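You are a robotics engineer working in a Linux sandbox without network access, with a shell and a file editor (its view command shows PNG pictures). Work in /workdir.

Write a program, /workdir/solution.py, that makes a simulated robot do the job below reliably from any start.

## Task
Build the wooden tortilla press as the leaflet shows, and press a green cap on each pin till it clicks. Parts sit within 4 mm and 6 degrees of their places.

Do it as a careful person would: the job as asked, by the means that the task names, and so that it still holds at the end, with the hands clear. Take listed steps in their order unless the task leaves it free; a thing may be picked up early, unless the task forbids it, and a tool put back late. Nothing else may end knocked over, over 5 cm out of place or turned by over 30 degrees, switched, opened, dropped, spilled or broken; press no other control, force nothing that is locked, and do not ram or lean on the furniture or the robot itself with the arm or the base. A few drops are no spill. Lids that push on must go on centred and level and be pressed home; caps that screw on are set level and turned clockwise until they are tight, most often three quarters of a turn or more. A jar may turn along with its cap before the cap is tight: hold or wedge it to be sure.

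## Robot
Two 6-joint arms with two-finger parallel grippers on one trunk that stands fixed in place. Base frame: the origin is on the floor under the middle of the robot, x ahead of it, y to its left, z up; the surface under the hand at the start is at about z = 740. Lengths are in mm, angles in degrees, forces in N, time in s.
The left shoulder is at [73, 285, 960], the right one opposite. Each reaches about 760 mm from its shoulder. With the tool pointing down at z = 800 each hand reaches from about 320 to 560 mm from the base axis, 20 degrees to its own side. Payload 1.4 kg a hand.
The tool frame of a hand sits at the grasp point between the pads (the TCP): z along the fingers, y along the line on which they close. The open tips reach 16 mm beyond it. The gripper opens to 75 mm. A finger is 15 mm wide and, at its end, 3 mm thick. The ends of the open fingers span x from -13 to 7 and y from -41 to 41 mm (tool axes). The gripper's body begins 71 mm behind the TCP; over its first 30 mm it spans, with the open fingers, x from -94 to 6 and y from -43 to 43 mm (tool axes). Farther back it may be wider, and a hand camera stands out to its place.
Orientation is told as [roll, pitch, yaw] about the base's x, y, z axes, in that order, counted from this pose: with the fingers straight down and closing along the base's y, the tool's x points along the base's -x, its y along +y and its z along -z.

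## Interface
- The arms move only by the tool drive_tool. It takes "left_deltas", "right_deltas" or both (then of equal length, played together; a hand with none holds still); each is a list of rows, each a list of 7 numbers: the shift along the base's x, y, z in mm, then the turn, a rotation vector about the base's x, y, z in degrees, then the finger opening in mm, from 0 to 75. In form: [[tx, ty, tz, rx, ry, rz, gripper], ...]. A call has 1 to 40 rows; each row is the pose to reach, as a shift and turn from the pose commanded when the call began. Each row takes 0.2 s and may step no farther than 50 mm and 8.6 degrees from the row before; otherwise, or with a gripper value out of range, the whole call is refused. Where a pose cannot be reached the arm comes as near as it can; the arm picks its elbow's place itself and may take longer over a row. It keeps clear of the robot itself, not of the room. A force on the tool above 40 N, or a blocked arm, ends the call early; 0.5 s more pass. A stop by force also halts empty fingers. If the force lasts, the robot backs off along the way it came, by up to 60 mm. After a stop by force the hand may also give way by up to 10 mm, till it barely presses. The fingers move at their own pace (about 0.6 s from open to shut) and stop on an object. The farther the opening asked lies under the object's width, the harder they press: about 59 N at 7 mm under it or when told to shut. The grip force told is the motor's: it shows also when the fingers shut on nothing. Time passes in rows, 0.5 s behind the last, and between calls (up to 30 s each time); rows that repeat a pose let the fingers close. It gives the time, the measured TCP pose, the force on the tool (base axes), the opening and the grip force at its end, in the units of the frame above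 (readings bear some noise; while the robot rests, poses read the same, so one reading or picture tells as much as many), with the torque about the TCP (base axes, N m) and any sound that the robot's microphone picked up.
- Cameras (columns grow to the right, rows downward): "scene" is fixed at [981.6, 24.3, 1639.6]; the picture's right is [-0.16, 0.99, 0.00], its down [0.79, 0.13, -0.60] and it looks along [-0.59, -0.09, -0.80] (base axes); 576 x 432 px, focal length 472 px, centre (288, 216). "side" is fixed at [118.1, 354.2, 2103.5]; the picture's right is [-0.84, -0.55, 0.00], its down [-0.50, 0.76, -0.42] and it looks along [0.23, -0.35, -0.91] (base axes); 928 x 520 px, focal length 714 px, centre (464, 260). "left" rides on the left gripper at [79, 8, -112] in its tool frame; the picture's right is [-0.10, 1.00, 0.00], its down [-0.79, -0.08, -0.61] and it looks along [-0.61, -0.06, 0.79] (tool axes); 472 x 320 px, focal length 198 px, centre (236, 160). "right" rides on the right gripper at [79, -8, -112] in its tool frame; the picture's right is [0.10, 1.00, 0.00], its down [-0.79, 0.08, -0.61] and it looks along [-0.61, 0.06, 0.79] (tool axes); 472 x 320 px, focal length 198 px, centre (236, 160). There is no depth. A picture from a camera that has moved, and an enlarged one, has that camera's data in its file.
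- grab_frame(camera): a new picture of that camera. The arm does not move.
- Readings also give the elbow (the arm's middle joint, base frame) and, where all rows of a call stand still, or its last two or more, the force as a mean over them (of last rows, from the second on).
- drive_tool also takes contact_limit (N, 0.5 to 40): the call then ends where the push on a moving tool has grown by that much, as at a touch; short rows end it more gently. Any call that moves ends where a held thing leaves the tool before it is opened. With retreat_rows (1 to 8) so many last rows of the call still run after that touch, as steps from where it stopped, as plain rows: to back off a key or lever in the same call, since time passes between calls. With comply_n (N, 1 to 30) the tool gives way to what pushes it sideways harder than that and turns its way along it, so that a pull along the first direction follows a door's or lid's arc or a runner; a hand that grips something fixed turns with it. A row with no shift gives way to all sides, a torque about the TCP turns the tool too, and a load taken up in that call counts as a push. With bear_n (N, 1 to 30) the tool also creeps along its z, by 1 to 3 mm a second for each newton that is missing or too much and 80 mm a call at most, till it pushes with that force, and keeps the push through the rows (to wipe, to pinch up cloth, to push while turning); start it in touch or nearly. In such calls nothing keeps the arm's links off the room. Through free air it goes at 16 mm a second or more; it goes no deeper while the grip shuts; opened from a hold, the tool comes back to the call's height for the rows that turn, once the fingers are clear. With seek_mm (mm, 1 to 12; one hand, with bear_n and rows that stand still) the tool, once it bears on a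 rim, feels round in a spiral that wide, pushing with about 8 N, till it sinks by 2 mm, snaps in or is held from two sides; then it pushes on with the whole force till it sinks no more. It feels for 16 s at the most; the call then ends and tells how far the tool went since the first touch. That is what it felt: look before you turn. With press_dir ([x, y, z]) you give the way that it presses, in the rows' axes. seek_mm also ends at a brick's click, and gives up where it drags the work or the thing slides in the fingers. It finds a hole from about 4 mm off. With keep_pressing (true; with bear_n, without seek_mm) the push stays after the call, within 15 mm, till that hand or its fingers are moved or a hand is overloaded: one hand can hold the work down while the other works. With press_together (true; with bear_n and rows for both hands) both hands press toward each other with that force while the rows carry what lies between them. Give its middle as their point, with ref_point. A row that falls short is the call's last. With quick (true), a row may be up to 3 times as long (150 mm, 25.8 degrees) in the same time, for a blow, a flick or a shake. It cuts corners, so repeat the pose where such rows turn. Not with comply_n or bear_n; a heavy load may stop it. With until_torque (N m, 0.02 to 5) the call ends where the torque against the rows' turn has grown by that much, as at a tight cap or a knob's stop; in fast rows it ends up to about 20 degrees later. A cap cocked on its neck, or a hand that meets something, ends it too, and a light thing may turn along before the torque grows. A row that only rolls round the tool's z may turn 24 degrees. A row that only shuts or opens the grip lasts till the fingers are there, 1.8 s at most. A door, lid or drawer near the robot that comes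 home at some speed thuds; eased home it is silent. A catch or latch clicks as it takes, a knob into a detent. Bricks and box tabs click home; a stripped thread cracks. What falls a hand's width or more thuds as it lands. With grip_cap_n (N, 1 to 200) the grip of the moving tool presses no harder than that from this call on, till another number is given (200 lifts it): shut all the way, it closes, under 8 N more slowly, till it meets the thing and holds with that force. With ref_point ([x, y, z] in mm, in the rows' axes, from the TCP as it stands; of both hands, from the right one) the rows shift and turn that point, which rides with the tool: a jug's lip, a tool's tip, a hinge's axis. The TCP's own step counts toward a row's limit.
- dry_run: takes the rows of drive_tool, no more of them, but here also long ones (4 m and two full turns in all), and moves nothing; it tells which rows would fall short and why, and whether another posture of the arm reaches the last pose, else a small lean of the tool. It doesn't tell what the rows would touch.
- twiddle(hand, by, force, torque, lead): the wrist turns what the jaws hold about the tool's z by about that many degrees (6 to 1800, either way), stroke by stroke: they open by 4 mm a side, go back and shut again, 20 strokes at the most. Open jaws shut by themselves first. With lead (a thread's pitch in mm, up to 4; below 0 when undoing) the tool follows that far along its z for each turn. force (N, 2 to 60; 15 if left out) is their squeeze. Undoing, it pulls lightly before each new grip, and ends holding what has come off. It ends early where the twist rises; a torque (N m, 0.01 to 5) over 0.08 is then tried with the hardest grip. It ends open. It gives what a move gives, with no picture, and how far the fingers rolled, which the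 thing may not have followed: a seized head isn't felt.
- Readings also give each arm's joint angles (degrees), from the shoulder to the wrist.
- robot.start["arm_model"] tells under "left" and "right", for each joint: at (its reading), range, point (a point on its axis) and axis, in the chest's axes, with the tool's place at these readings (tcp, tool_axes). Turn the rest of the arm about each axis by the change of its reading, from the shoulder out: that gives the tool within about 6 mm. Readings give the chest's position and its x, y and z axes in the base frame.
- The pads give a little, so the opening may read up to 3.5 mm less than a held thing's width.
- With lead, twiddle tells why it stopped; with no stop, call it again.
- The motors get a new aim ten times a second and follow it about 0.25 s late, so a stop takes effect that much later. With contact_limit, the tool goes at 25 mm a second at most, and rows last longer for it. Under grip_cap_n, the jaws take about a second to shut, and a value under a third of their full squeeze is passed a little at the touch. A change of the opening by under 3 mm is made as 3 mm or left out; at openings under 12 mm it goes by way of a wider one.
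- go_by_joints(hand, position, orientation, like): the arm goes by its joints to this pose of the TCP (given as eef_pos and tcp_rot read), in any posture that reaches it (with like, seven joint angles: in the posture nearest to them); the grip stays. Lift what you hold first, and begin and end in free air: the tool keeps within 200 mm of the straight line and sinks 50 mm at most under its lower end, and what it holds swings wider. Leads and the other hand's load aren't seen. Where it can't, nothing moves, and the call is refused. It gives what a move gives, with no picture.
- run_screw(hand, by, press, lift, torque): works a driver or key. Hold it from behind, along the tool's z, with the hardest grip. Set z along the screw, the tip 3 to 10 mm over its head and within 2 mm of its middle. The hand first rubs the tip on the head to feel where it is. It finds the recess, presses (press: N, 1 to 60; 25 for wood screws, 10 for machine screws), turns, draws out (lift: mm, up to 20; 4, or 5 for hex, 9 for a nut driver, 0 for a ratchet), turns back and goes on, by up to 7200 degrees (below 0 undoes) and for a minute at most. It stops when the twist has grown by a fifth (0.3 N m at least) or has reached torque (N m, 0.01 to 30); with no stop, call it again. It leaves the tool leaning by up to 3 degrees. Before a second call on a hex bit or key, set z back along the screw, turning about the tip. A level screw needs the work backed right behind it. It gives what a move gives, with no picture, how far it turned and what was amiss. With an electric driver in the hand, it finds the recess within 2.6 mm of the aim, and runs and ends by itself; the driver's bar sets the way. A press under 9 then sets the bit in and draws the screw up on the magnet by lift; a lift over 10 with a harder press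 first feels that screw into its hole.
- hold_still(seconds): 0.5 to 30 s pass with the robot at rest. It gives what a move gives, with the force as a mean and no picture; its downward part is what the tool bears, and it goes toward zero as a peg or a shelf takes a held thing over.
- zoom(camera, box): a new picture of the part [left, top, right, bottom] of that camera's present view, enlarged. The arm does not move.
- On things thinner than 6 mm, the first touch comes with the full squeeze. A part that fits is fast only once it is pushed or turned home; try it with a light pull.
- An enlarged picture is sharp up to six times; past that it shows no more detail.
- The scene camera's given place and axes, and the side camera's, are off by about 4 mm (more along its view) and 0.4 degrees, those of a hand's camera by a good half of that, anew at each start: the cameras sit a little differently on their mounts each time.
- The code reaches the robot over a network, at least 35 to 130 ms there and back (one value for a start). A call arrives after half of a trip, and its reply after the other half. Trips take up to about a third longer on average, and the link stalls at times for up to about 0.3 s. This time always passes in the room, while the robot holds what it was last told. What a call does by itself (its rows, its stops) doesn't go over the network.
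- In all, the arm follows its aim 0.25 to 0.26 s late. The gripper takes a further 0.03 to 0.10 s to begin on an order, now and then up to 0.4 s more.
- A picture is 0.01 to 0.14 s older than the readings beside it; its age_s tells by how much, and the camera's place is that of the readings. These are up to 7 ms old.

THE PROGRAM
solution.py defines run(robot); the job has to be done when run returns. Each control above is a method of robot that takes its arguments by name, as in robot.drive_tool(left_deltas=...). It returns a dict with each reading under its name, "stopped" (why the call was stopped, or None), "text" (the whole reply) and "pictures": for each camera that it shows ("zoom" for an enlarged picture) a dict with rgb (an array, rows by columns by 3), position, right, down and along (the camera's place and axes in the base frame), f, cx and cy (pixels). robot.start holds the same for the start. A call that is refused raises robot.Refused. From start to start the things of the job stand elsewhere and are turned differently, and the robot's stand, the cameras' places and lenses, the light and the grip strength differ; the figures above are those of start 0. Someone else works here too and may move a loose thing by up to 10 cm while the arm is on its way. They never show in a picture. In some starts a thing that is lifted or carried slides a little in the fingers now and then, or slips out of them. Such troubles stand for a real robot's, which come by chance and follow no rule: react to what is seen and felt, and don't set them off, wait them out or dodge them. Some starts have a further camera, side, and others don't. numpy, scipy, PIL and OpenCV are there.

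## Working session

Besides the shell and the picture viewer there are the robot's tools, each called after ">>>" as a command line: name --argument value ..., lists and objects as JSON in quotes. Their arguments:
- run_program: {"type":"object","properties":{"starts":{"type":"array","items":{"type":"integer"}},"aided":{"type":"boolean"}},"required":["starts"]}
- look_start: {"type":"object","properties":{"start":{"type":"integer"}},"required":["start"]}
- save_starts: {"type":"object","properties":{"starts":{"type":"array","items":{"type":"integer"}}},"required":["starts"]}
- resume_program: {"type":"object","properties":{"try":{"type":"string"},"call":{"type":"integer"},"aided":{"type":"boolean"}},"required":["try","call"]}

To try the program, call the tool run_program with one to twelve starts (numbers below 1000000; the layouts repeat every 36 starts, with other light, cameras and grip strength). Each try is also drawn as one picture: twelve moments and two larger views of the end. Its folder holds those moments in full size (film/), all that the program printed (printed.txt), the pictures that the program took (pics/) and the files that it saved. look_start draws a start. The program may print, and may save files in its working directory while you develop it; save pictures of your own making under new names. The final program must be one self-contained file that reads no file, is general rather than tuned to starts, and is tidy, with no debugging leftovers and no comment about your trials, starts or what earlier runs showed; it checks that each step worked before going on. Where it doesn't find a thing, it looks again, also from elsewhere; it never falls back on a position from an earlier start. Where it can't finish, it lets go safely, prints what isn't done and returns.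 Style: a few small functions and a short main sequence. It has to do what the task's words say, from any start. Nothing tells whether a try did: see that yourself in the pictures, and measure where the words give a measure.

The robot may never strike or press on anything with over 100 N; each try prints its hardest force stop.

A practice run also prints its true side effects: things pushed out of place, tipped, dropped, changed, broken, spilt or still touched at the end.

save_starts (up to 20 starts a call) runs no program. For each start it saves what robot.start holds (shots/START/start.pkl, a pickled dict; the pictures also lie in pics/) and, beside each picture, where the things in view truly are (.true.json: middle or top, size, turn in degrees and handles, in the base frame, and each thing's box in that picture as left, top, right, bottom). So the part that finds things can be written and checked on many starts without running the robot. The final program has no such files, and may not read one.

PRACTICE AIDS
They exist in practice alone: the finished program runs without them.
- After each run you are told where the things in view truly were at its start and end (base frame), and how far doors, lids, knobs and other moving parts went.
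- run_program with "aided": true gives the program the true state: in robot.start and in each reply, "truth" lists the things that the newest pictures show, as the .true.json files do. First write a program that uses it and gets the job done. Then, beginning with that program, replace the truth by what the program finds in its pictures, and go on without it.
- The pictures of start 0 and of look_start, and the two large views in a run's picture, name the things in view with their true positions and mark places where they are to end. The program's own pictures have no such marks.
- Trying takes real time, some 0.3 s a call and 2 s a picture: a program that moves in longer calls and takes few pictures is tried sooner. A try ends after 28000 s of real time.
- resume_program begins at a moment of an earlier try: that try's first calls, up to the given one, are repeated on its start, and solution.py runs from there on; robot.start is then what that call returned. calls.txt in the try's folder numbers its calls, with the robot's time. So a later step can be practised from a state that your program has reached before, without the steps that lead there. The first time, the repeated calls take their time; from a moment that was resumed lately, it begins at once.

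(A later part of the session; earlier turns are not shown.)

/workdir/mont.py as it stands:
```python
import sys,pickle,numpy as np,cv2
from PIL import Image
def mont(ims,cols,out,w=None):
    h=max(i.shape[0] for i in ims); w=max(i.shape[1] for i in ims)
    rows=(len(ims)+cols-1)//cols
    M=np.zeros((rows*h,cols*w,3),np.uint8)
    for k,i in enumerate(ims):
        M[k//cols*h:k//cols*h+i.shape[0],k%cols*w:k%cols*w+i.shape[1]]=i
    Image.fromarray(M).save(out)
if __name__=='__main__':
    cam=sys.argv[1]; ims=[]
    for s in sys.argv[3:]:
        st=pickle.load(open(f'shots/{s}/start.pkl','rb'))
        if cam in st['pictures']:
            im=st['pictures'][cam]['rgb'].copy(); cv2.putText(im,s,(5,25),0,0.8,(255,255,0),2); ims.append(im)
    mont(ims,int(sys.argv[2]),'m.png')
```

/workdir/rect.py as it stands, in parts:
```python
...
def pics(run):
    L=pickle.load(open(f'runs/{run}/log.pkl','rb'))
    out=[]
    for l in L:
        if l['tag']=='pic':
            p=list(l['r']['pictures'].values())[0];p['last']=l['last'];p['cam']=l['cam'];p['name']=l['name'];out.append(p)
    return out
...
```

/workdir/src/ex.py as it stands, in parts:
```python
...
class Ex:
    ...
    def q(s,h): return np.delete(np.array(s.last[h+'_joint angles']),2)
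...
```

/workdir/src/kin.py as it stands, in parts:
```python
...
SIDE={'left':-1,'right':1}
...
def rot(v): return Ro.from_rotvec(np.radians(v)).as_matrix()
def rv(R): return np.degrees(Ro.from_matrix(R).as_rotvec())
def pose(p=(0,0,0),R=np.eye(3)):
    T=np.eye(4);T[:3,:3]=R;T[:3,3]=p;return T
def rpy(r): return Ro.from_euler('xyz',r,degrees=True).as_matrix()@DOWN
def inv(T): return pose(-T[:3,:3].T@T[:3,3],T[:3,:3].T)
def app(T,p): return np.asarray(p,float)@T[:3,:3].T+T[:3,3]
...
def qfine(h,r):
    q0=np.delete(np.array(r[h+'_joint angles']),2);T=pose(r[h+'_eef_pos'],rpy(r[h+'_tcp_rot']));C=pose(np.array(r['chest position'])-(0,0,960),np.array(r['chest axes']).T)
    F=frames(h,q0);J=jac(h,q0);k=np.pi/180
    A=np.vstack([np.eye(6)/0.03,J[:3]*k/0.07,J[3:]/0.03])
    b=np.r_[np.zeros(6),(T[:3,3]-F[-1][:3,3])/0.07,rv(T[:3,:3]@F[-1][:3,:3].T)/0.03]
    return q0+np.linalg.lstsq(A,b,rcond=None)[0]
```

>>> run_program --starts '[0,1,2,4]' --aided true

```text
start 0: the program ran to its end; ended at 162 s after 170 calls; force stops 0; side effects: none; picture: runs/006_start0/film.png
truly, at the start (base frame, mm): short post middle [323.0, -274.0, 789.0], turned -169.0 degrees; short post middle [625.0, -337.0, 789.0], turned -86.0 degrees; tall post middle [381.0, -235.0, 802.0], turned -84.0 degrees; tall post middle [625.0, -265.0, 802.0], turned 90.0 degrees; press lid middle [545.0, 231.0, 775.0], turned 5.0 degrees; press lever middle [387.0, -24.0, 764.0], turned -90.0 degrees; hinge pin middle [485.0, -305.0, 762.0], turned -90.0 degrees; hinge pin middle [485.0, -375.0, 762.0], turned -90.0 degrees; pin cap middle [386.0, -305.0, 762.0], turned -90.0 degrees; pin cap middle [386.0, -375.0, 762.0], turned -90.0 degrees; tortilla press work board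 middle [477.0, -95.0, 753.0], turned -90.0 degrees; press bed middle [542.0, -95.0, 766.0], turned -90.0 degrees; folded teal t-shirt middle [463.0, -668.0, 771.0], turned -89.0 degrees; folded white t-shirt middle [461.0, -665.0, 750.0], turned -91.0 degrees
truly, at the end (base frame, mm): short post middle [323.0, -274.0, 789.0], turned -169.0 degrees; short post middle [625.0, -337.0, 789.0], turned -86.0 degrees; tall post middle [381.0, -235.0, 802.0], turned -84.0 degrees; tall post middle [625.0, -265.0, 802.0], turned 90.0 degrees; press lid middle [545.0, 231.0, 775.0], turned 5.0 degrees; press lever middle [387.0, -24.0, 764.0], turned -90.0 degrees; hinge pin middle [485.0, -305.0, 762.0], turned -90.0 degrees; hinge pin middle [485.0, -375.0, 762.0], turned -90.0 degrees; pin cap middle [386.0, -305.0, 762.0], turned -90.0 degrees; pin cap middle [386.0, -375.0, 762.0], turned -90.0 degrees; folded teal t-shirt middle [463.0, -668.0, 771.0], turned -89.0 degrees; folded white t-shirt middle [461.0, -665.0, 750.0], turned -91.0 degrees
.5 ]
left [28.3 46.2 52.5 65.3 86.6 66.4] [-0.29  1.06 -0.53  0.33  0.7   0.72]
left [ 28.4  32.7  79.5  54.1  93.6 100.7] [-0.27 -1.67  0.54 -0.45  0.54  0.44]
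left [ 34.6  -6.4 128.2  19.9  97.   16.5] [ 0.42 -0.94  0.63 -0.71  0.62 -0.47]
left [ 22.8  11.2 104.5  28.1  80.8  35.5] [-0.29  0.97 -1.04  0.81 -0.78  0.41]
left [  3.7  21.9 102.7  39.1  43.6 -59.4] [-0.3   0.92 -0.75  0.39 -0.9  -0.51]
right [-14.    9.5 116.4  29.8  52.  -41.3] [ 0.31  0.56  0.71 -0.99 -0.87 -0.38]
right [ 62.7  22.1  83.1  65.4 123.9  50.1] [-0.21  1.15 -1.16  0.8   0.96  0.59]
right [ 31.   35.7  57.9  77.1 101.2  81. ] [ 0.04  0.99 -0.74  0.48 -0.47  0.79]
right [  1.2   4.6 125.5  16.   54.1 -63.9] [-0.28 -1.11  1.   -1.42 -0.76 -0.47]
right [22.9 31.9 81.2 41.6 97.  88.4] [ 0.16  1.23 -0.9   0.56  0.29  0.58]
right [ 15.6 -17.5 144.1   7.8  87.   16.3] [-0.41 -0.71  0.93 -1.2  -0.6  -0.58]
right [ 12.3   0.2 125.1  17.9  70.2 -55.3] [-0.32  0.65 -0.81  0.51 -0.72 -0.67]
right [ 13.   15.4 100.8  36.1  60.1 -61.9] [ 0.11  1.09 -1.27  1.23 -0.88 -0.63]
right [ 40.1  22.2  85.9  65.3 126.1  87.3] [ 0.28  1.02 -1.09  0.96  0.94  1.04]
right [ 34.1  24.6  87.9  45.2  99.8 -13.7] [-0.34  1.16  0.57 -0.66 -0.53 -0.46]
right [22.5 30.8 79.7 45.1 87.9 -9.4] [-0.03  1.13 -1.18 -0.39 -0.66  0.57]
right [ 22.9  17.6 108.2  15.7  87.1  32. ] [ 0.24 -1.52  1.09 -1.12 -0.59  0.52]
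right [ 33.6  27.   83.8  63.8 116.4  84.8] [ 0.3   1.31 -1.15  0.76  0.81  0.87]
right [ 6.1 26.3 73.8 69.3 79.3 56.1] [ 0.02  0.66 -1.    0.7  -0.99 -0.65]
right [22.2 46.7 41.6 72.3 72.2 36.3] [-0.04  1.29 -1.05  0.82 -0.63 -0.66]
right [  4.8 -11.1 128.   29.3  68.6 -52. ] [-0.18 -0.83  0.72 -0.85 -0.58 -0.5 ]
right [-0.7 29.6 76.3 58.4 72.2 -8.1] [-0.26  0.89 -0.8   0.28  0.32  0.81]
right [29.2 10.6 94.7 51.1 96.5 -2.1] [ 0.16 -0.65  0.57 -0.82  0.9   0.83]
right [ 46.3 -15.5 146.6   7.4 120.7  11. ] [ 0.43 -0.5   0.68 -1.26  0.92  0.68]
right [ 29.7  28.9  80.7  57.7 122.6  18.2] [ 0.01  1.05 -1.15  0.64  0.65  0.59]
right [ 24.3   4.3 117.   17.9  78.7  25.7] [-0.28 -1.21  0.86 -0.9  -0.5   0.8 ]
right [  7.8  11.6 107.9  31.5  92.   58.9] [-0.28  0.87 -0.96  0.83  0.4   0.88]
right [ 22.7  -2.6 131.6   7.4  80.2  20.7] [ 0.37 -1.12  0.71 -0.74 -0.45 -0.52]
right [ 26.   29.8  81.9  59.5 110.  -27.9] [ 0.25  0.88 -0.59  0.26  0.85 -0.54]
right [ 12.5  29.9  68.   66.1  68.9 -12.6] [-0.16  0.71 -0.28  0.25 -0.69  0.65]
right [-21.7  -4.4 121.6  43.2  56.7 -26. ] [-0.2  -0.97  0.86 -0.96 -0.86 -0.56]

start 1: the program ran to its end; ended at 180 s after 170 calls; force stops 0; side effects: none; picture: runs/006_start1/film.png
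truly, at the start (base frame, mm): short post middle [354.0, -271.0, 789.0], turned -167.0 degrees; short post middle [486.0, -121.0, 789.0], turned -13.0 degrees; tall post middle [437.0, -303.0, 802.0], turned -121.0 degrees; tall post middle [498.0, -361.0, 790.0], turned 146.0 degrees; press lid middle [532.0, 345.0, 775.0], turned -103.0 degrees; press lever middle [337.0, 126.0, 764.0], turned -90.0 degrees; hinge pin middle [435.0, -155.0, 762.0], turned -90.0 degrees; hinge pin middle [435.0, -225.0, 762.0], turned -90.0 degrees; pin cap middle [336.0, -155.0, 762.0], turned -90.0 degrees; pin cap middle [336.0, -225.0, 762.0], turned -90.0 degrees; tortilla press work board middle [427.0, 55.0, 753.0], turned -90.0 degrees; press bed middle [492.0, 55.0, 766.0], turned -90.0 degrees; folded teal t-shirt middle [413.0, -518.0, 771.0], turned -89.0 degrees; folded white t-shirt middle [411.0, -515.0, 750.0], turned -91.0 degrees; leaflet middle [737.0, -68.0, 873.0], turned -91.0 degrees
truly, at the end (base frame, mm): short post middle [354.0, -271.0, 789.0], turned -167.0 degrees; short post middle [486.0, -121.0, 789.0], turned -13.0 degrees; tall post middle [437.0, -303.0, 802.0], turned -121.0 degrees; tall post middle [498.0, -361.0, 790.0], turned 146.0 degrees; press lid middle [532.0, 345.0, 775.0], turned -103.0 degrees; press lever middle [337.0, 126.0, 764.0], turned -90.0 degrees; hinge pin middle [435.0, -155.0, 762.0], turned -90.0 degrees; hinge pin middle [435.0, -225.0, 762.0], turned -90.0 degrees; pin cap middle [336.0, -155.0, 762.0], turned -90.0 degrees; pin cap middle [336.0, -225.0, 762.0], turned -90.0 degrees; folded teal t-shirt middle [413.0, -518.0, 771.0], turned -89.0 degrees; folded white t-shirt middle [411.0, -515.0, 750.0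], turned -91.0 degrees
10.9  97.8  52.3 102.8  24.4] [ 0.35  0.89 -0.95  0.67  0.59 -0.72]
left [ 50.4 -16.1 133.2  31.3 114.6  10.2] [ 0.91 -0.37  0.29 -0.59  1.25 -0.18]
left [ 49.1  27.   76.   61.5 104.7  43.3] [-0.28  1.03 -1.37  0.99 -0.41  0.33]
left [11.3 33.7 69.3 74.  77.  14.4] [ 0.04  1.36 -0.98  0.47 -0.87 -0.67]
left [31.5 25.2 89.9 47.6 91.7 29.9] [-0.08 -1.01  0.05 -0.7   0.54  0.36]
right [ 20.3  10.1 103.1  36.1  69.1 -50.2] [ 0.21  0.84  0.37 -0.61 -0.56 -0.45]
right [ 56.3  25.8  91.3  45.8 126.5  78.2] [ 0.36  0.8  -0.48  0.39  1.12  0.82]
right [ 36.   13.6 105.5  23.1  79.6  11. ] [ 0.05 -1.    0.46 -0.72 -0.5  -0.57]
right [ 22.4   8.3 111.2  31.3  70.6 -11.1] [-0.12 -0.8   0.77  0.33 -0.92 -0.68]
right [ 47.7  15.5  96.2  44.4 100.8  27.3] [-0.08  1.01 -1.15  0.97  0.73  0.59]
right [ 24.5   3.7 128.8   3.6  71.1 -34.5] [-0.31 -1.02  0.7  -1.2  -0.7  -0.65]
right [ 34.4  28.2  82.   52.3 100.2  33.2] [ 0.18  1.37 -1.1   0.67  0.65  0.56]
right [ 45.9  61.2  26.   70.1  84.7 -29.1] [ 0.14  1.9  -2.44  1.74 -0.46 -0.68]
right [ 35.3  20.1 100.3  25.3  87.8  23.7] [-0.4  -1.48  0.45 -0.4   0.17  0.62]
right [19.7 20.9 94.1 50.6 82.2 70.3] [-0.06 -0.71 -0.96  0.96 -0.49  0.78]
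right [ 29.7 -12.8 121.2  40.7  90.4  16. ] [ 0.6  -1.11  0.98 -0.89  0.55 -0.22]
right [ 54.7  15.8  98.6  47.3 124.1  34.9] [-0.17  0.57 -0.7   0.76  0.91  0.44]
right [ 55.2  22.4  79.4  57.2 104.9  37.5] [-0.13  1.05 -0.91  0.92 -0.83  0.22]
right [ 64.2  17.7  86.3  59.7 118.   12.5] [ 0.2  -1.57  1.06  0.42  0.8  -0.63]
right [ 18.3  50.6  54.6  60.3  44.4 -43.4] [ 0.39  0.75  0.04  0.19 -1.19 -0.47]
right [ 59.6   1.1 120.2  31.3 120.1  82.6] [ 0.32 -0.9   0.42 -0.49  0.83  0.71]
right [ 55.5  36.5  58.8  73.6 108.8  36.6] [-0.1   1.63 -1.87  1.44 -0.43 -0.58]
right [ 17.1  20.  100.2  37.5  60.3 -25. ] [-0.08 -0.76 -0.08 -0.51 -1.15 -0.6 ]
right [ 34.7 -22.1 152.    1.1  86.  -21.8] [-0.09 -0.53  0.22 -0.9   0.39  0.48]
right [ 26.1  27.1  81.9  47.3  62.9 -11.8] [-0.19  0.39 -0.06  0.55 -0.85  0.56]
right [ 46.   15.3  83.3  68.7 103.9  99.6] [ 0.31 -0.95  0.34  1.03  0.76  0.97]
right [ 54.1   4.1 127.1   5.5 108.   22.9] [ 0.11 -1.04  0.83 -1.12  0.55 -0.56]
right [ 11.3  46.6  53.4  81.6  47.  -70.7] [ 0.19  1.08 -0.08  0.05 -1.2  -0.63]
right [ 47.3   6.6 124.5   1.5  88.7 -27.4] [ 0.1  -1.01  0.23 -0.94  0.73  0.84]
right [ 29.8   0.7 105.2  50.   78.4  51.2] [-0.2  -1.14 -0.67  0.9  -0.74  0.94]
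right [11.1 49.4 55.5 70.8 64.2 15.2] [-0.14  0.64 -0.65  0.82 -0.7  -0.52]

start 2: the program ran to its end; ended at 163 s after 170 calls; force stops 0; side effects: none; picture: runs/006_start2/film.png
truly, at the start (base frame, mm): short post middle [586.0, -381.0, 789.0], turned -8.0 degrees; short post middle [404.0, -429.0, 789.0], turned 36.0 degrees; tall post middle [368.0, -366.0, 802.0], turned 7.0 degrees; tall post middle [364.0, -212.0, 802.0], turned -78.0 degrees; press lid middle [534.0, 242.0, 775.0], turned 178.0 degrees; press lever middle [313.0, 11.0, 764.0], turned -73.0 degrees; hinge pin middle [435.0, -255.0, 762.0], turned -90.0 degrees; hinge pin middle [435.0, -325.0, 762.0], turned -90.0 degrees; pin cap middle [336.0, -255.0, 762.0], turned -90.0 degrees; pin cap middle [336.0, -325.0, 762.0], turned -90.0 degrees; tortilla press work board middle [427.0, -45.0, 753.0], turned -90.0 degrees; press bed middle [492.0, -45.0, 766.0], turned -90.0 degrees; folded teal t-shirt middle [413.0, -618.0, 771.0], turned -89.0 degrees; folded white t-shirt middle [411.0, -615.0, 750.0], turned -91.0 degrees; yellow t-shirt middle [660.0, -601.0, 768.0], its own corners (two of the hem, then the upper outer ends) [[597.0, -583.0, 742.0], [625.0, -670.0, 742.0], [656.0, -697.0, 741.0], [616.0, -519.0, 741.0]], the middle of its top edge [759.0, -622.0, 742.0], 20% lying open
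truly, at the end (base frame, mm): short post middle [586.0, -381.0, 789.0], turned -8.0 degrees; short post middle [404.0, -429.0, 789.0], turned 36.0 degrees; tall post middle [368.0, -366.0, 802.0], turned 7.0 degrees; tall post middle [364.0, -212.0, 802.0], turned -78.0 degrees; press lid middle [534.0, 242.0, 775.0], turned 178.0 degrees; press lever middle [313.0, 11.0, 764.0], turned -73.0 degrees; hinge pin middle [435.0, -255.0, 762.0], turned -90.0 degrees; hinge pin middle [435.0, -325.0, 762.0], turned -90.0 degrees; pin cap middle [336.0, -255.0, 762.0], turned -90.0 degrees; pin cap middle [336.0, -325.0, 762.0], turned -90.0 degrees; folded teal t-shirt middle [413.0, -618.0, 771.0], turned -89.0 degrees; folded white t-shirt middle [411.0, -615.0, 750.0], turned -91.0 degrees
eft [ 58.6  28.6  88.6  33.  117.7  23.4] [ 0.29 -1.66  0.91 -0.85  1.07  0.86]
left [44.1 23.2 97.1 31.  93.4 52.7] [-0.35 -1.39  0.52 -0.69 -0.66  0.68]
left [ 13.3  41.3  58.2  80.2  67.9 -22. ] [ 0.24  1.22 -0.98  0.48 -0.51 -0.54]
left [48.7 24.5 73.5 58.5 87.8 22.4] [ 0.14 -1.45  0.53 -0.52  0.68  0.61]
left [35.1 18.  83.1 55.8 96.5 27.5] [ 0.5  -1.41  0.72 -0.49  0.87  1.19]
right [ 34.9   0.9 113.3  40.3  95.5  15.5] [ 0.21  0.92  0.44 -0.58  0.75  0.72]
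right [ 42.8  39.3  66.2  58.2 100.7   1.6] [-0.07  1.19 -1.64  1.24  0.49 -0.8 ]
right [  5.7  -1.3 132.3  11.6  58.8 -50.2] [-0.56 -0.76  0.63 -1.16 -0.94 -0.76]
right [21.5 17.3 97.5 45.9 96.1 20.9] [ 0.45  1.12 -0.76  0.49  0.68  0.74]
right [ 37.1  36.2  70.6  51.5  81.3 -37.3] [ 0.16  1.25 -1.04  0.9  -0.66 -0.87]
right [ 21.7  10.3 112.6  23.9  80.2  12.3] [-0.43 -1.8   1.16 -0.9  -0.53  0.7 ]
right [ 4.5 17.  99.1 51.9 78.7 55.3] [-0.48  0.91 -0.81  0.58 -0.5   0.55]
right [  6.4 -19.6 125.7  45.   78.6  -4.3] [ 0.2  -1.03  1.23 -0.94 -0.51 -0.91]
right [ 43.1  -2.  119.4  37.5 119.8  22.2] [ 0.11  0.51 -0.49 -0.78  1.07  0.75]
right [ 45.    4.6 101.8  50.4 101.   27.8] [ 0.58  0.39  0.16  0.   -0.56  0.83]
right [ 55.5  -2.4 109.6  52.4 115.2   3.2] [ 0.22 -1.11  0.92  0.45  0.92 -0.81]
right [  6.7  48.6  57.7  71.3  42.7 -60.1] [ 0.18  1.26 -0.71  0.07 -1.1  -0.48]
right [ 46.3 -18.7 137.7  27.8 113.4  69.7] [ 0.5  -0.8   1.08 -0.91  0.89  0.99]
right [ 46.5  16.   88.9  61.1 106.8  27.4] [ 0.39  0.77 -0.89  0.74 -0.18 -0.56]
right [ 33.1  42.2  61.5  72.2  99.6 -49.8] [-0.36  0.85 -0.52  0.25 -0.64 -0.8 ]
right [  1.9  18.7 101.2  47.   55.7 -42.1] [-0.29 -1.84  1.21 -0.79 -1.02  0.73]
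right [  5.3 -32.3 155.7  13.1  64.5 -42.7] [-0.15 -0.36 -0.06 -0.19  0.3  -0.19]
right [ 12.7  21.4  89.4  52.7  58.3 -26.3] [ 0.39  1.43 -2.13  1.35 -0.74  0.82]
right [ 32.3   0.4 100.6  63.5 100.5  86. ] [ 0.66 -0.99  0.56  0.99  0.93  1.1 ]
right [ 39.9 -12.9 143.1   4.1  98.1  12.5] [ 0.43 -1.07  0.82 -0.76 -0.26 -0.77]
right [ 42.5  56.6  38.   66.7  93.9 -33.3] [ 0.54  0.59 -1.21  0.33 -0.48 -0.67]
right [ 32.5  -7.4 138.1   3.1  77.9 -37.6] [-0.68 -0.76  0.86 -1.26 -0.83 -0.94]
right [ 11.   -5.8 110.9  55.6  71.4  33.1] [-0.22  0.58 -0.67  0.47 -0.5   0.9 ]
right [ 35.1   6.2 101.9  51.1 111.4 106.8] [ 0.07  0.86 -1.02 -0.51  0.85  0.78]
right [-0.9 49.  56.2 76.4 63.9  1.7] [-0.12  1.11 -0.7   0.48 -0.74 -0.83]
right [ -6.2  -3.9 131.2  23.3  55.5 -32.7] [-0.32 -0.54  0.33 -0.97 -0.74 -0.5 ]

start 4: the program ran to its end; ended at 161 s after 170 calls; force stops 0; side effects: none; picture: runs/006_start4/film.png
truly, at the start (base frame, mm): short post middle [453.0, -222.0, 789.0], turned -161.0 degrees; short post middle [266.0, 117.0, 789.0], turned 48.0 degrees; tall post middle [606.0, 5.0, 790.0], turned 2.0 degrees; tall post middle [413.0, -237.0, 802.0], turned -94.0 degrees; press lid middle [477.0, 441.0, 775.0], turned -90.0 degrees; press lever middle [337.0, 227.0, 764.0], turned -90.0 degrees; hinge pin middle [435.0, -55.0, 762.0], turned -90.0 degrees; hinge pin middle [435.0, -125.0, 762.0], turned -90.0 degrees; pin cap middle [337.0, -55.0, 762.0], turned -90.0 degrees; pin cap middle [337.0, -125.0, 762.0], turned -90.0 degrees; folded teal t-shirt middle [413.0, -418.0, 771.0], turned -89.0 degrees; folded white t-shirt middle [411.0, -415.0, 750.0], turned -91.0 degrees; tortilla press work board middle [427.0, 155.0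, 753.0], turned -90.0 degrees; press bed middle [492.0, 155.0, 766.0], turned -90.0 degrees; yellow t-shirt middle [660.0, -401.0, 768.0], its own corners (two of the hem, then the upper outer ends) [[597.0, -383.0, 742.0], [626.0, -470.0, 742.0], [656.0, -497.0, 741.0], [616.0, -319.0, 741.0]], the middle of its top edge [760.0, -422.0, 742.0], 20% lying open
truly, at the end (base frame, mm): short post middle [453.0, -222.0, 789.0], turned -161.0 degrees; short post middle [266.0, 117.0, 789.0], turned 48.0 degrees; tall post middle [606.0, 5.0, 790.0], turned 2.0 degrees; tall post middle [413.0, -237.0, 802.0], turned -94.0 degrees; press lid middle [477.0, 441.0, 775.0], turned -90.0 degrees; press lever middle [337.0, 227.0, 764.0], turned -90.0 degrees; hinge pin middle [435.0, -55.0, 762.0], turned -90.0 degrees; hinge pin middle [435.0, -125.0, 762.0], turned -90.0 degrees; pin cap middle [337.0, -55.0, 762.0], turned -90.0 degrees; pin cap middle [337.0, -125.0, 762.0], turned -90.0 degrees; folded teal t-shirt middle [413.0, -418.0, 771.0], turned -89.0 degrees; folded white t-shirt middle [411.0, -415.0, 750.0], turned -91.0 degrees; tortilla press work board middle [427.0, 155.0, 753.0], turned -90.0 degrees; press bed middle [492.0, 155.0, 766.0], turned -90.0 degrees
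.84  0.79]
left [ 24.1  -1.3 111.3  48.3  97.4   9.8] [ 0.34  0.7  -1.12 -0.48  0.66 -0.57]
left [ 28.  -34.5 144.4  32.4 101.7  -9.2] [ 0.41 -0.38  0.92 -1.18  0.94 -0.5 ]
left [ 40.9  44.   45.   81.4 106.3 -17.8] [ 0.21  1.47 -1.8   1.04  0.97 -0.39]
left [ 38.1  10.5  98.2  53.3 101.5  32.4] [-0.21 -1.15  0.87 -0.79 -0.71  0.54]
left [-2.4 32.7 70.7 76.7 76.7  0.3] [ 0.36  1.39 -1.66  1.07 -0.73 -0.55]
right [ 33.9  19.3  92.1  34.4  76.4 -38.2] [ 0.3   1.14 -0.75 -1.1  -0.52 -0.46]
right [ 62.8  49.4  52.1  66.1 128.2  86.1] [ 0.23  1.25 -1.08  0.64  0.99  0.38]
right [46.7 27.6 86.4 27.1 86.2 19.4] [-0.43 -1.48  1.   -1.26 -0.9  -0.65]
right [36.3 18.  99.6 29.7 77.7  1.2] [-0.13 -1.45  0.69  0.98 -0.75 -0.49]
right [ 56.3  34.4  68.8  54.7 104.2  35.4] [-0.11  1.33 -1.47  1.19  0.7   0.83]
right [ 39.   14.2 116.9   2.4  81.4 -24. ] [-0.38 -1.06  0.57 -1.07 -0.76 -0.94]
right [ 44.3  46.   52.7  65.6 103.   42.8] [ 0.42  1.52 -1.3   0.98  0.67  0.57]
right [45.6 34.3 79.  32.4 93.5 32.2] [ 0.47 -1.44  0.35 -0.6  -0.67 -0.51]
right [ 58.8  53.8  46.7  62.  125.9  76. ] [ 0.05  1.41 -1.01  0.56  0.82  0.58]
right [32.5 30.4 80.2 53.6 85.6 82.7] [-0.01 -1.41  0.59 -0.58 -0.73  0.72]
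right [ 45.8   1.1 108.6  40.5  98.6  29.9] [ 0.42 -1.12  0.92 -0.91  0.63 -0.57]
right [ 62.1  37.   67.   62.6 126.1  43.7] [-0.5   1.   -0.82  0.32  0.88  0.07]
right [ 61.9  50.1  34.1  76.6 107.2  44.1] [-0.37  1.64 -1.42  1.01 -0.76  0.35]
right [ 69.6  44.   45.7  76.9 119.4  18.4] [ 0.27 -1.81  0.94  0.19  1.   -0.94]
right [ 28.5  63.   32.2  61.   47.8 -30. ] [ 0.19  0.64  0.66 -1.42 -1.16 -1.09]
right [ 67.1  20.9  95.8  40.1 123.3  90.5] [ 0.21 -1.04  0.26 -0.49  0.84  0.63]
right [ 30.3  27.3  90.5  33.8  66.  -11.7] [-0.28  1.08 -0.85 -0.81 -0.98 -0.69]
right [ 52.3  -4.2 138.8  -3.1  99.2 -10.2] [-0.03 -0.89  0.85 -1.35  0.34  0.29]
right [37.  39.2 63.6 49.1 67.7 -1. ] [-0.04  1.44 -1.16  0.84 -0.69  0.82]
right [ 55.2  36.8  51.7  81.3 105.7 108.9] [ 0.35 -1.2  -0.83  0.54  0.8   0.79]
right [ 62.5  21.6 104.6  12.9 113.7  29.6] [ 0.32 -1.46  0.66 -1.37  0.7  -0.81]
right [ 56.9  22.5 103.9   6.4  95.8 -20.9] [-0.47 -0.51 -0.33 -1.09 -0.74 -0.76]
right [43.5 13.3 91.2 49.5 84.2 63.7] [-0.34 -1.3  -0.71  0.65 -0.81  0.65]
right [22.3 58.1 39.7 72.8 65.6 27.4] [ 0.01  0.94 -0.64  0.36 -0.95 -0.54]
right [ 32.5   4.5 125.4   7.1  79.2   1. ] [ 0.32 -0.77  0.64 -1.31  0.59 -0.77]
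right [ 44.8  14.4 116.8   1.4  83.5 -28.7] [ 0.28  0.94 -1.15 -0.77  0.62 -0.76]
```

```bash
cd /workdir; ls runs; grep -h '!' runs/00[6-9]*/printed.txt | cut -c1-250 | head -20
```

```text
001_start0
004_start0
005_start0
006_start0
006_start1
006_start2
006_start4
```

```bash
cd /workdir; cat > vis0.py <<'EOF'
import sys,pickle,cv2,numpy as np
sys.path.insert(0,'src')
from kin import *
from mont import mont
np.set_printoptions(precision=2,suppress=True,linewidth=170)
def boxedges(lo,hi,inset=0.3):
    lo=np.array(lo,float)+inset;hi=np.array(hi,float)-inset;out=[]
    for a in range(3):
        b,c=(a+1)%3,(a+2)%3
        for u in (lo,hi):
            for v in (lo,hi):
                p=np.zeros(3);p[b]=u[b];p[c]=v[c];q=p.copy();p[a]=lo[a];q[a]=hi[a];out.append((p,q))
    return out
def loop(P): P=np.array(P,float);return list(zip(P,np.roll(P,-1,0)))
def rectz(x,y,a,b,z): return loop([(x-a,y-b,z),(x+a,y-b,z),(x+a,y+b,z),(x-a,y+b,z)])
def ring(c,r,ax,n=16,ph=0):
    t=(np.arange(n)+ph)*2*np.pi/n;P=np.zeros((n,3));P[:,(ax+1)%3]=r*np.cos(t);P[:,(ax+2)%3]=r*np.sin(t);return loop(P+c)
class Shape:
    def __init__(s,boxes,edges,step=2.,ns=None):
        s.boxes=np.array(boxes,float).reshape(-1,2,3);P=[];D=[];I=[];Rr=[];s.ns=[]
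        for i,e in enumerate(edges):
            a,b=np.array(e[0],float),np.array(e[1],float);L=np.linalg.norm(b-a);n=max(1,int(round(L/step))) if ns is None else ns[i];s.ns.append(n)
            P.append(a+(b-a)*((np.arange(n)+.5)/n)[:,None]);D.append(np.tile((b-a)/L,(n,1)));I+=[i]*n;Rr+=[e[2] if len(e)>2 else 0]*n
        s.P=np.vstack(P);s.D=np.vstack(D);s.I=np.array(I);s.R=np.array(Rr,float)
class View:
    def __init__(s,p):
        s.rgb=p['rgb'];s.f,s.c=p['f'],np.array([p['cx'],p['cy']]);s.size=np.array(s.rgb.shape[1::-1])
        s.T=pose(p['position'],Ro.from_matrix(np.array([p['right'],p['down'],p['along']]).T).as_matrix());s.T0=s.T.copy()
        s.img=cv2.GaussianBlur(s.rgb.astype(np.float32),(0,0),0.7)
    def proj(s,P):
        Q=(P-s.T[:3,3])@s.T[:3,:3];z=np.maximum(Q[...,2],1);return s.f*Q[...,:2]/z[...,None]+s.c,z
def hidden(eye,P,things,shrink=0.5):
    h=np.zeros(len(P),bool)
    for sh,T in things:
        Ti=inv(T);o=app(Ti,eye);d=app(Ti,P)-o;d=np.where(abs(d)<1e-9,1e-9,d)
        a=(sh.boxes[:,0]+shrink-o)[:,None]/d;b=(sh.boxes[:,1]-shrink-o)[:,None]/d
        t0=np.minimum(a,b).max(-1);t1=np.maximum(a,b).min(-1);h|=((t0<t1)&(t0<1)&(t1>0)).any(0)
    return h
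def place(v,sh,T,idx=slice(None)):
    P=app(T,sh.P[idx]);D=sh.D[idx]@T[:3,:3].T;N=np.cross(D,P-v.T[:3,3]);L=np.linalg.norm(N,axis=1)
    N/=L[:,None];P=P+N*sh.R[idx,None];u,z=v.proj(P);n=N@v.T[:3,:2];n/=np.linalg.norm(n,axis=1)[:,None]
    return P,u,z,n,L/z
def samples(v,sh,T,things,gap=5):
    P,u,z,n,sl=place(v,sh,T)
    k=np.flatnonzero((u>6).all(1)&(u<v.size-6).all(1)&(z>20)&(sl>0.2))
    key=(u[k]//gap).astype(int)@(1,1000)+sh.I[k]*1000000;k=k[np.unique(key,return_index=True)[1]]
    return k[~hidden(v.T[:3,3],P[k],things)]
def profile(v,u,n,R):
    o=np.arange(-R-1,R+1.1,0.5);t=np.c_[-n[:,1],n[:,0]]
    m=(u[:,None]+o[None,:,None]*n[:,None]-0.5).astype(np.float32)
    I=sum(cv2.remap(v.img,(m+(k*t[:,None]).astype(np.float32)),None,cv2.INTER_LINEAR,borderMode=cv2.BORDER_REPLICATE) for k in (-1.5,0,1.5))/3
    d=(I[:,2:]-I[:,:-2]);mean=cv2.blur(I,(13,1))[:,1:-1]+12
    g=d/mean;l=g.mean(-1,keepdims=True)
    return o[1:-1],np.sqrt(l[...,0]**2+3*((g-l)**2).sum(-1))
def peaks(o,G,K=3,thr=0.025):
    c=G[:,1:-1];ok=(c>G[:,:-2])&(c>=G[:,2:])&(c>thr);S=np.where(ok,c,0)
    j=np.argsort(-S,1)[:,:K];i=np.arange(len(G))[:,None];s=S[i,j]
    a,b,cc=G[i,j],G[i,j+1],G[i,j+2];den=a-2*b+cc;off=np.where(den<-1e-9,0.5*(a-cc)/np.minimum(den,-1e-9),0)
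    return o[j+1]+0.5*np.clip(off,-1,1),s
def nudge(T,x,c): R=rot(x[3:]);return pose(R@(T[:3,3]-c)+c+x[:3],R@T[:3,:3])
def fitcam(views,things,targets,sigmas,prior=(8,3),ret=False):
    v0=views[0];c=v0.T[:3,3].copy();x=np.zeros(6);base=[v.T.copy() for v in views]
    for sg in sigmas:
        Js=[];Ds=[];Ss=[];Sg=[];meta=[]
        for v in views:
            for ti,(sh,T) in enumerate(targets):
                k=samples(v,sh,T,things)
                if not len(k): continue
                P,u,z,n,_=place(v,sh,T,k);s=max(sg*v.f/57.3,0.7)
                o,G=profile(v,u,n,int(3*s+1));d,st=peaks(o,G,3 if s<3 else 6);d=np.pad(d,((0,0),(0,6-d.shape[1])));st=np.pad(st,((0,0),(0,6-st.shape[1])))
                g=(np.c_[n,-((u-v.c)*n).sum(1)/v.f]*(v.f/z)[:,None])@v.T[:3,:3].T
                Js.append(-np.c_[g,np.cross(P-v.T[:3,3],g)*np.pi/180]);Ds.append(d);Ss.append(st);Sg.append(np.full(len(k),s));meta.append((v,ti,k,u,n,z))
        J,Dd,S,s=np.vstack(Js),np.vstack(Ds),np.vstack(Ss),np.concatenate(Sg);S=S/(S+0.12);dx=np.zeros(6);Pi=np.diag(1/np.repeat(prior,3)**2.)
        for it in range(6):
            r=Dd-(J@dx)[:,None];w=S*np.exp(-0.5*(r/s[:,None])**2);w/=w.sum(1,keepdims=True)+0.08
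            W=w.sum(1)/s**2*0.3;t=(w*Dd).sum(1)/np.maximum(w.sum(1),1e-9)
            H=(J.T*W)@J+Pi;dx=np.linalg.solve(H,J.T@(W*t)-Pi@x)
        x=x+dx
        for v,b in zip(views,base): v.T=nudge(b,x,c)
    res=t-J@dx
    if ret: return meta,t,w.sum(1)
    return w.sum(1).mean(),np.sqrt((w.sum(1)*res**2).sum()/w.sum()),np.linalg.inv(H),len(t)
def coarse(v,things,targets,R=26):
    U=[];N=[]
    for sh,T in targets:
        k=samples(v,sh,T,things);P,u,z,n,_=place(v,sh,T,k);U.append(u);N.append(n)
    best=(0,);I=np.log(v.img+12);gx=cv2.Sobel(I,-1,1,0)/8;gy=cv2.Sobel(I,-1,0,1)/8
    Pw=np.vstack([app(T,sh.P[samples(v,sh,T,things)]) for sh,T in targets]);N=np.vstack(N)
    maps=[]
    for b in range(8):
        a=b*np.pi/8;g=np.linalg.norm(gx*np.cos(a)+gy*np.sin(a),axis=-1);h=np.linalg.norm(-gx*np.sin(a)+gy*np.cos(a),axis=-1);g=np.maximum(g-h,0)
        maps.append(cv2.GaussianBlur(cv2.dilate(g/(g+0.1),np.ones((3,3))),(0,0),1.5))
    maps=np.array(maps);b=np.round(np.arctan2(N[:,1],N[:,0])/np.pi*8).astype(int)%8
    Q=(Pw-v.T[:3,3])@v.T[:3,:3];Q=Q[::2];b=b[::2]
    g=np.array(np.meshgrid(np.arange(-8,8.1,.7),np.arange(-8,8.1,.7),np.arange(-7.5,7.6,1.5))).reshape(3,-1).T
    Rs=Ro.from_rotvec(np.radians(g)).as_matrix().astype(np.float32);X=Q.astype(np.float32)@Rs
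    u=np.clip(v.f*X[...,:2]/X[...,2:]+v.c,0,v.size-1).astype(int);sc=maps[b,u[...,1],u[...,0]].mean(1)
    v.T=v.T@pose(R=Rs[sc.argmax()]);return sc.max()
def draw(v,things,targets,sc=1,gap=5):
    im=cv2.resize(v.rgb,None,fx=sc,fy=sc,interpolation=cv2.INTER_CUBIC)
    for sh,T in targets:
        k=samples(v,sh,T,things,gap);u=place(v,sh,T,k)[1]*sc
        im[u[:,1].astype(int),u[:,0].astype(int)]=(0,255,255)
    return im
def pics(run):
    L=pickle.load(open(f'runs/{run}/log.pkl','rb'));out=[];mv={}
    for l in L:
        if l['tag']=='move': mv[l['h']]=l
        if l['tag']=='pic':
            p=list(l['r']['pictures'].values())[0];p['last']=l['last'];p['cam']=l['cam'];p['name']=l['name'];p['cmd']=l['cmd'];out.append(p)
    return out
def bedshape(d,ns=None):
    E=boxedges((-80,-140,0),(80,140,28),d['in'])
    for x in(-1,1):
        for y in(-1,1): E+=rectz(x*d['mx'],y*d['my'],d['ma'],d['mb'],27.8)
    E+=ring((0,0,28.1),d['cr'],2,72)
    return Shape([(-80,-140,0),(80,140,28)],E,1.5,ns)
D0=dict(mx=21.8,my=112,ma=7.6,mb=11.6,cr=67.5,**{'in':0.4})
BOARD=Shape([(-230,-400,-12),(100,400,0)],boxedges((-230,-400,-12),(100,400,0),0.3),4)
def gripboxes(w):
    B=[[(-100,-62,-135),(8,62,-68)],[(-80,-35,-260),(-10,35,-130)]]
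    for s in(-1,1):
        for z0,z1,x0,t in((0,18,-14,5),(-20,0,-22,10),(-45,-20,-45,20),(-71,-45,-95,30)):
            y=sorted([s*(w/2-2),s*(w/2+t)]);B.append([(x0,y[0],z0),(9,y[1],z1)])
    s=Shape(B,[((0,0,0),(0,0,1))]);return s
EOF
cat > an2.py <<'EOF'
from vis0 import *
BED=bedshape(D0)
beds={0:(542,-95),1:(492,55),2:(492,-45),4:(492,155)}
ims=[]
for s,(bx,by) in beds.items():
    P=pics(f'006_start{s}');Tb=pose((bx,by,752));W=[(BED,Tb),(BOARD,Tb)];out=[]
    for cam in('scene','side'):
        vs=[View(p) for p in P if p['cam']==cam]
        r=fitcam(vs[:1],W,W,[.5,.5,.25,.12],(6,.5))
        for v in vs[1:]: v.T=vs[0].T.copy()
        r=fitcam(vs[1:],W,W,[.12,.06,.03,.03],(8,.5));print(s,cam,r[:2],vs[1].T[:3,3]-vs[1].T0[:3,3],rv(vs[1].T[:3,:3]@vs[1].T0[:3,:3].T))
        out+=[(P.index(p) if 0 else None,cam,v.T) for p,v in zip([p for p in P if p['cam']==cam],vs)]
    H=[p for p in P if p['cam'] in SIDE];data=[]
    for a,b in zip(H[::2],H[1::2]):
        h=a['cam'];v,v2=View(a),View(b);l=a['last'];Tt=pose(l[h+'_eef_pos'],rpy(l[h+'_tcp_rot']));G=gripboxes(l[h+'_width']);mount=inv(Tt)@v.T
        sc=coarse(v,W+[(G,Tt)],W)
        r=fitcam([v],W+[(G,v.T@inv(mount))],W,[1,.7,.4,.3,.2],(10,3));v2.T=v.T.copy()
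        r=fitcam([v,v2],W+[(G,v.T@inv(mount))],W,[.2,.1,.1,.1],(10,3))
        data.append(dict(h=h,last=l,T=v.T,T0=v.T0,mount=mount,cov=r[2],fit=r[:2],cmd=a['cmd'][h],q=qfine(h,l)))
        if s==0 and len(data)%6==0:
            print(h,round(sc,2),np.round(r[:2],2),v.T[:3,3]-v.T0[:3,3],rv(v.T[:3,:3]@v.T0[:3,:3].T),np.sqrt(np.diag(r[2])));ims.append(draw(v,W+[(G,v.T@inv(mount))],W,1.5))
    pickle.dump((data,out),open(f'cal{s}.pkl','wb'));print(np.round([d['fit'][0] for d in data],2))
mont(ims[:6],2,'m.png')
EOF
time python3 an2.py
```

```text
0 scene (np.float64(0.8038538933902251), np.float64(0.41742258910505775)) [-0.29  1.83  1.41] [-0.41 -0.39  0.34]
0 side (np.float64(0.5640209449875726), np.float64(0.9528007891070374)) [ -8.78  13.21 -40.6 ] [-1.37 -0.67  0.86]
left 0.6 [0.83 0.32] [ 8.29 12.75 -4.82] [ 2.05  1.71 -2.49] [0.41 0.57 0.7  0.06 0.1  0.06]
left 0.58 [0.83 0.35] [ 5.1  12.97 -6.45] [ 2.41  2.23 -2.37] [0.26 0.52 0.37 0.06 0.08 0.07]
left 0.57 [0.85 0.41] [11.41  4.62 -3.71] [ 2.11  2.03 -2.39] [0.24 0.22 0.26 0.06 0.06 0.05]
left 0.59 [0.8  0.37] [ 6.31 11.25 -2.86] [ 1.85  2.31 -2.05] [0.48 0.52 0.52 0.05 0.08 0.08]
right 0.57 [0.82 0.36] [-2.27 -0.46  0.89] [ 2.15  1.54 -0.47] [0.24 0.21 0.31 0.04 0.06 0.05]
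right 0.61 [0.81 0.35] [-0.41 -0.82 -1.01] [ 2.24  1.59 -1.12] [0.28 0.5  0.47 0.08 0.08 0.06]
right 0.63 [0.83 0.35] [-1.99  0.47  0.76] [ 2.3   1.27 -0.68] [0.36 0.32 0.48 0.06 0.07 0.05]
right 0.61 [0.87 0.3 ] [ 0.33 -3.96  6.15] [ 2.78  0.12 -0.63] [0.34 0.57 0.53 0.08 0.1  0.09]
[0.84 0.85 0.8  0.81 0.81 0.83 0.84 0.82 0.83 0.84 0.82 0.83 0.81 0.81 0.84 0.8  0.83 0.85 0.83 0.83 0.84 0.81 0.84 0.8  0.8  0.83 0.8  0.82 0.83 0.82 0.83 0.81 0.81
 0.81 0.8  0.81 0.81 0.8  0.8  0.84 0.78 0.83 0.81 0.82 0.78 0.82 0.79 0.87 0.79 0.84 0.8  0.8 ]
1 scene (np.float64(0.8399271338911755), np.float64(0.4246389433995542)) [-4.23 -3.6  -4.19] [ 0.05  0.03 -0.22]
1 side (np.float64(0.4772450074317948), np.float64(0.61555157277643)) [ 0.34 -2.15  3.45] [-0.28  0.03 -0.11]
[0.83 0.81 0.82 0.84 0.83 0.82 0.81 0.79 0.81 0.82 0.8  0.8  0.8  0.8  0.82 0.85 0.81 0.83 0.86 0.84 0.83 0.8  0.83 0.81 0.84 0.82 0.79 0.8  0.78 0.79 0.82 0.75 0.8
 0.79 0.79 0.84 0.81 0.79 0.8  0.83 0.82 0.85 0.82 0.8  0.78 0.83 0.81 0.84 0.8  0.78 0.8  0.8 ]
2 scene (np.float64(0.7714132597305084), np.float64(0.4379122324007568)) [-3.18 -6.85  1.67] [ 0.53  0.33 -0.06]
2 side (np.float64(0.8507037047316742), np.float64(0.5061432422347261)) [ 0.94 -0.42  0.11] [-0.25  0.28 -0.06]
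[0.8  0.78 0.8  0.8  0.82 0.76 0.78 0.76 0.76 0.75 0.78 0.78 0.78 0.78 0.76 0.79 0.8  0.78 0.78 0.84 0.81 0.78 0.79 0.64 0.78 0.78 0.79 0.78 0.78 0.79 0.8  0.77 0.84
 0.76 0.78 0.78 0.81 0.79 0.82 0.79 0.82 0.8  0.76 0.79 0.81 0.81 0.8  0.76 0.79 0.84 0.76 0.73]
4 scene (np.float64(0.8374664157037648), np.float64(0.3887423186139721)) [ 2.48 -6.49  6.89] [ 0.25  0.41 -0.05]
4 side (np.float64(0.7924493838336977), np.float64(0.4417759004099942)) [-0.92 -5.08 -4.1 ] [-0.08 -0.23  0.26]
[0.79 0.8  0.81 0.8  0.76 0.79 0.8  0.76 0.81 0.77 0.77 0.77 0.78 0.75 0.8  0.77 0.78 0.81 0.81 0.81 0.78 0.78 0.77 0.84 0.77 0.8  0.82 0.81 0.8  0.81 0.82 0.8  0.81
 0.81 0.83 0.85 0.82 0.82 0.83 0.83 0.82 0.86 0.81 0.82 0.84 0.81 0.84 0.78 0.81 0.81 0.79 0.82]
real	0m36.903s
user	0m35.598s
sys	0m1.286s
```

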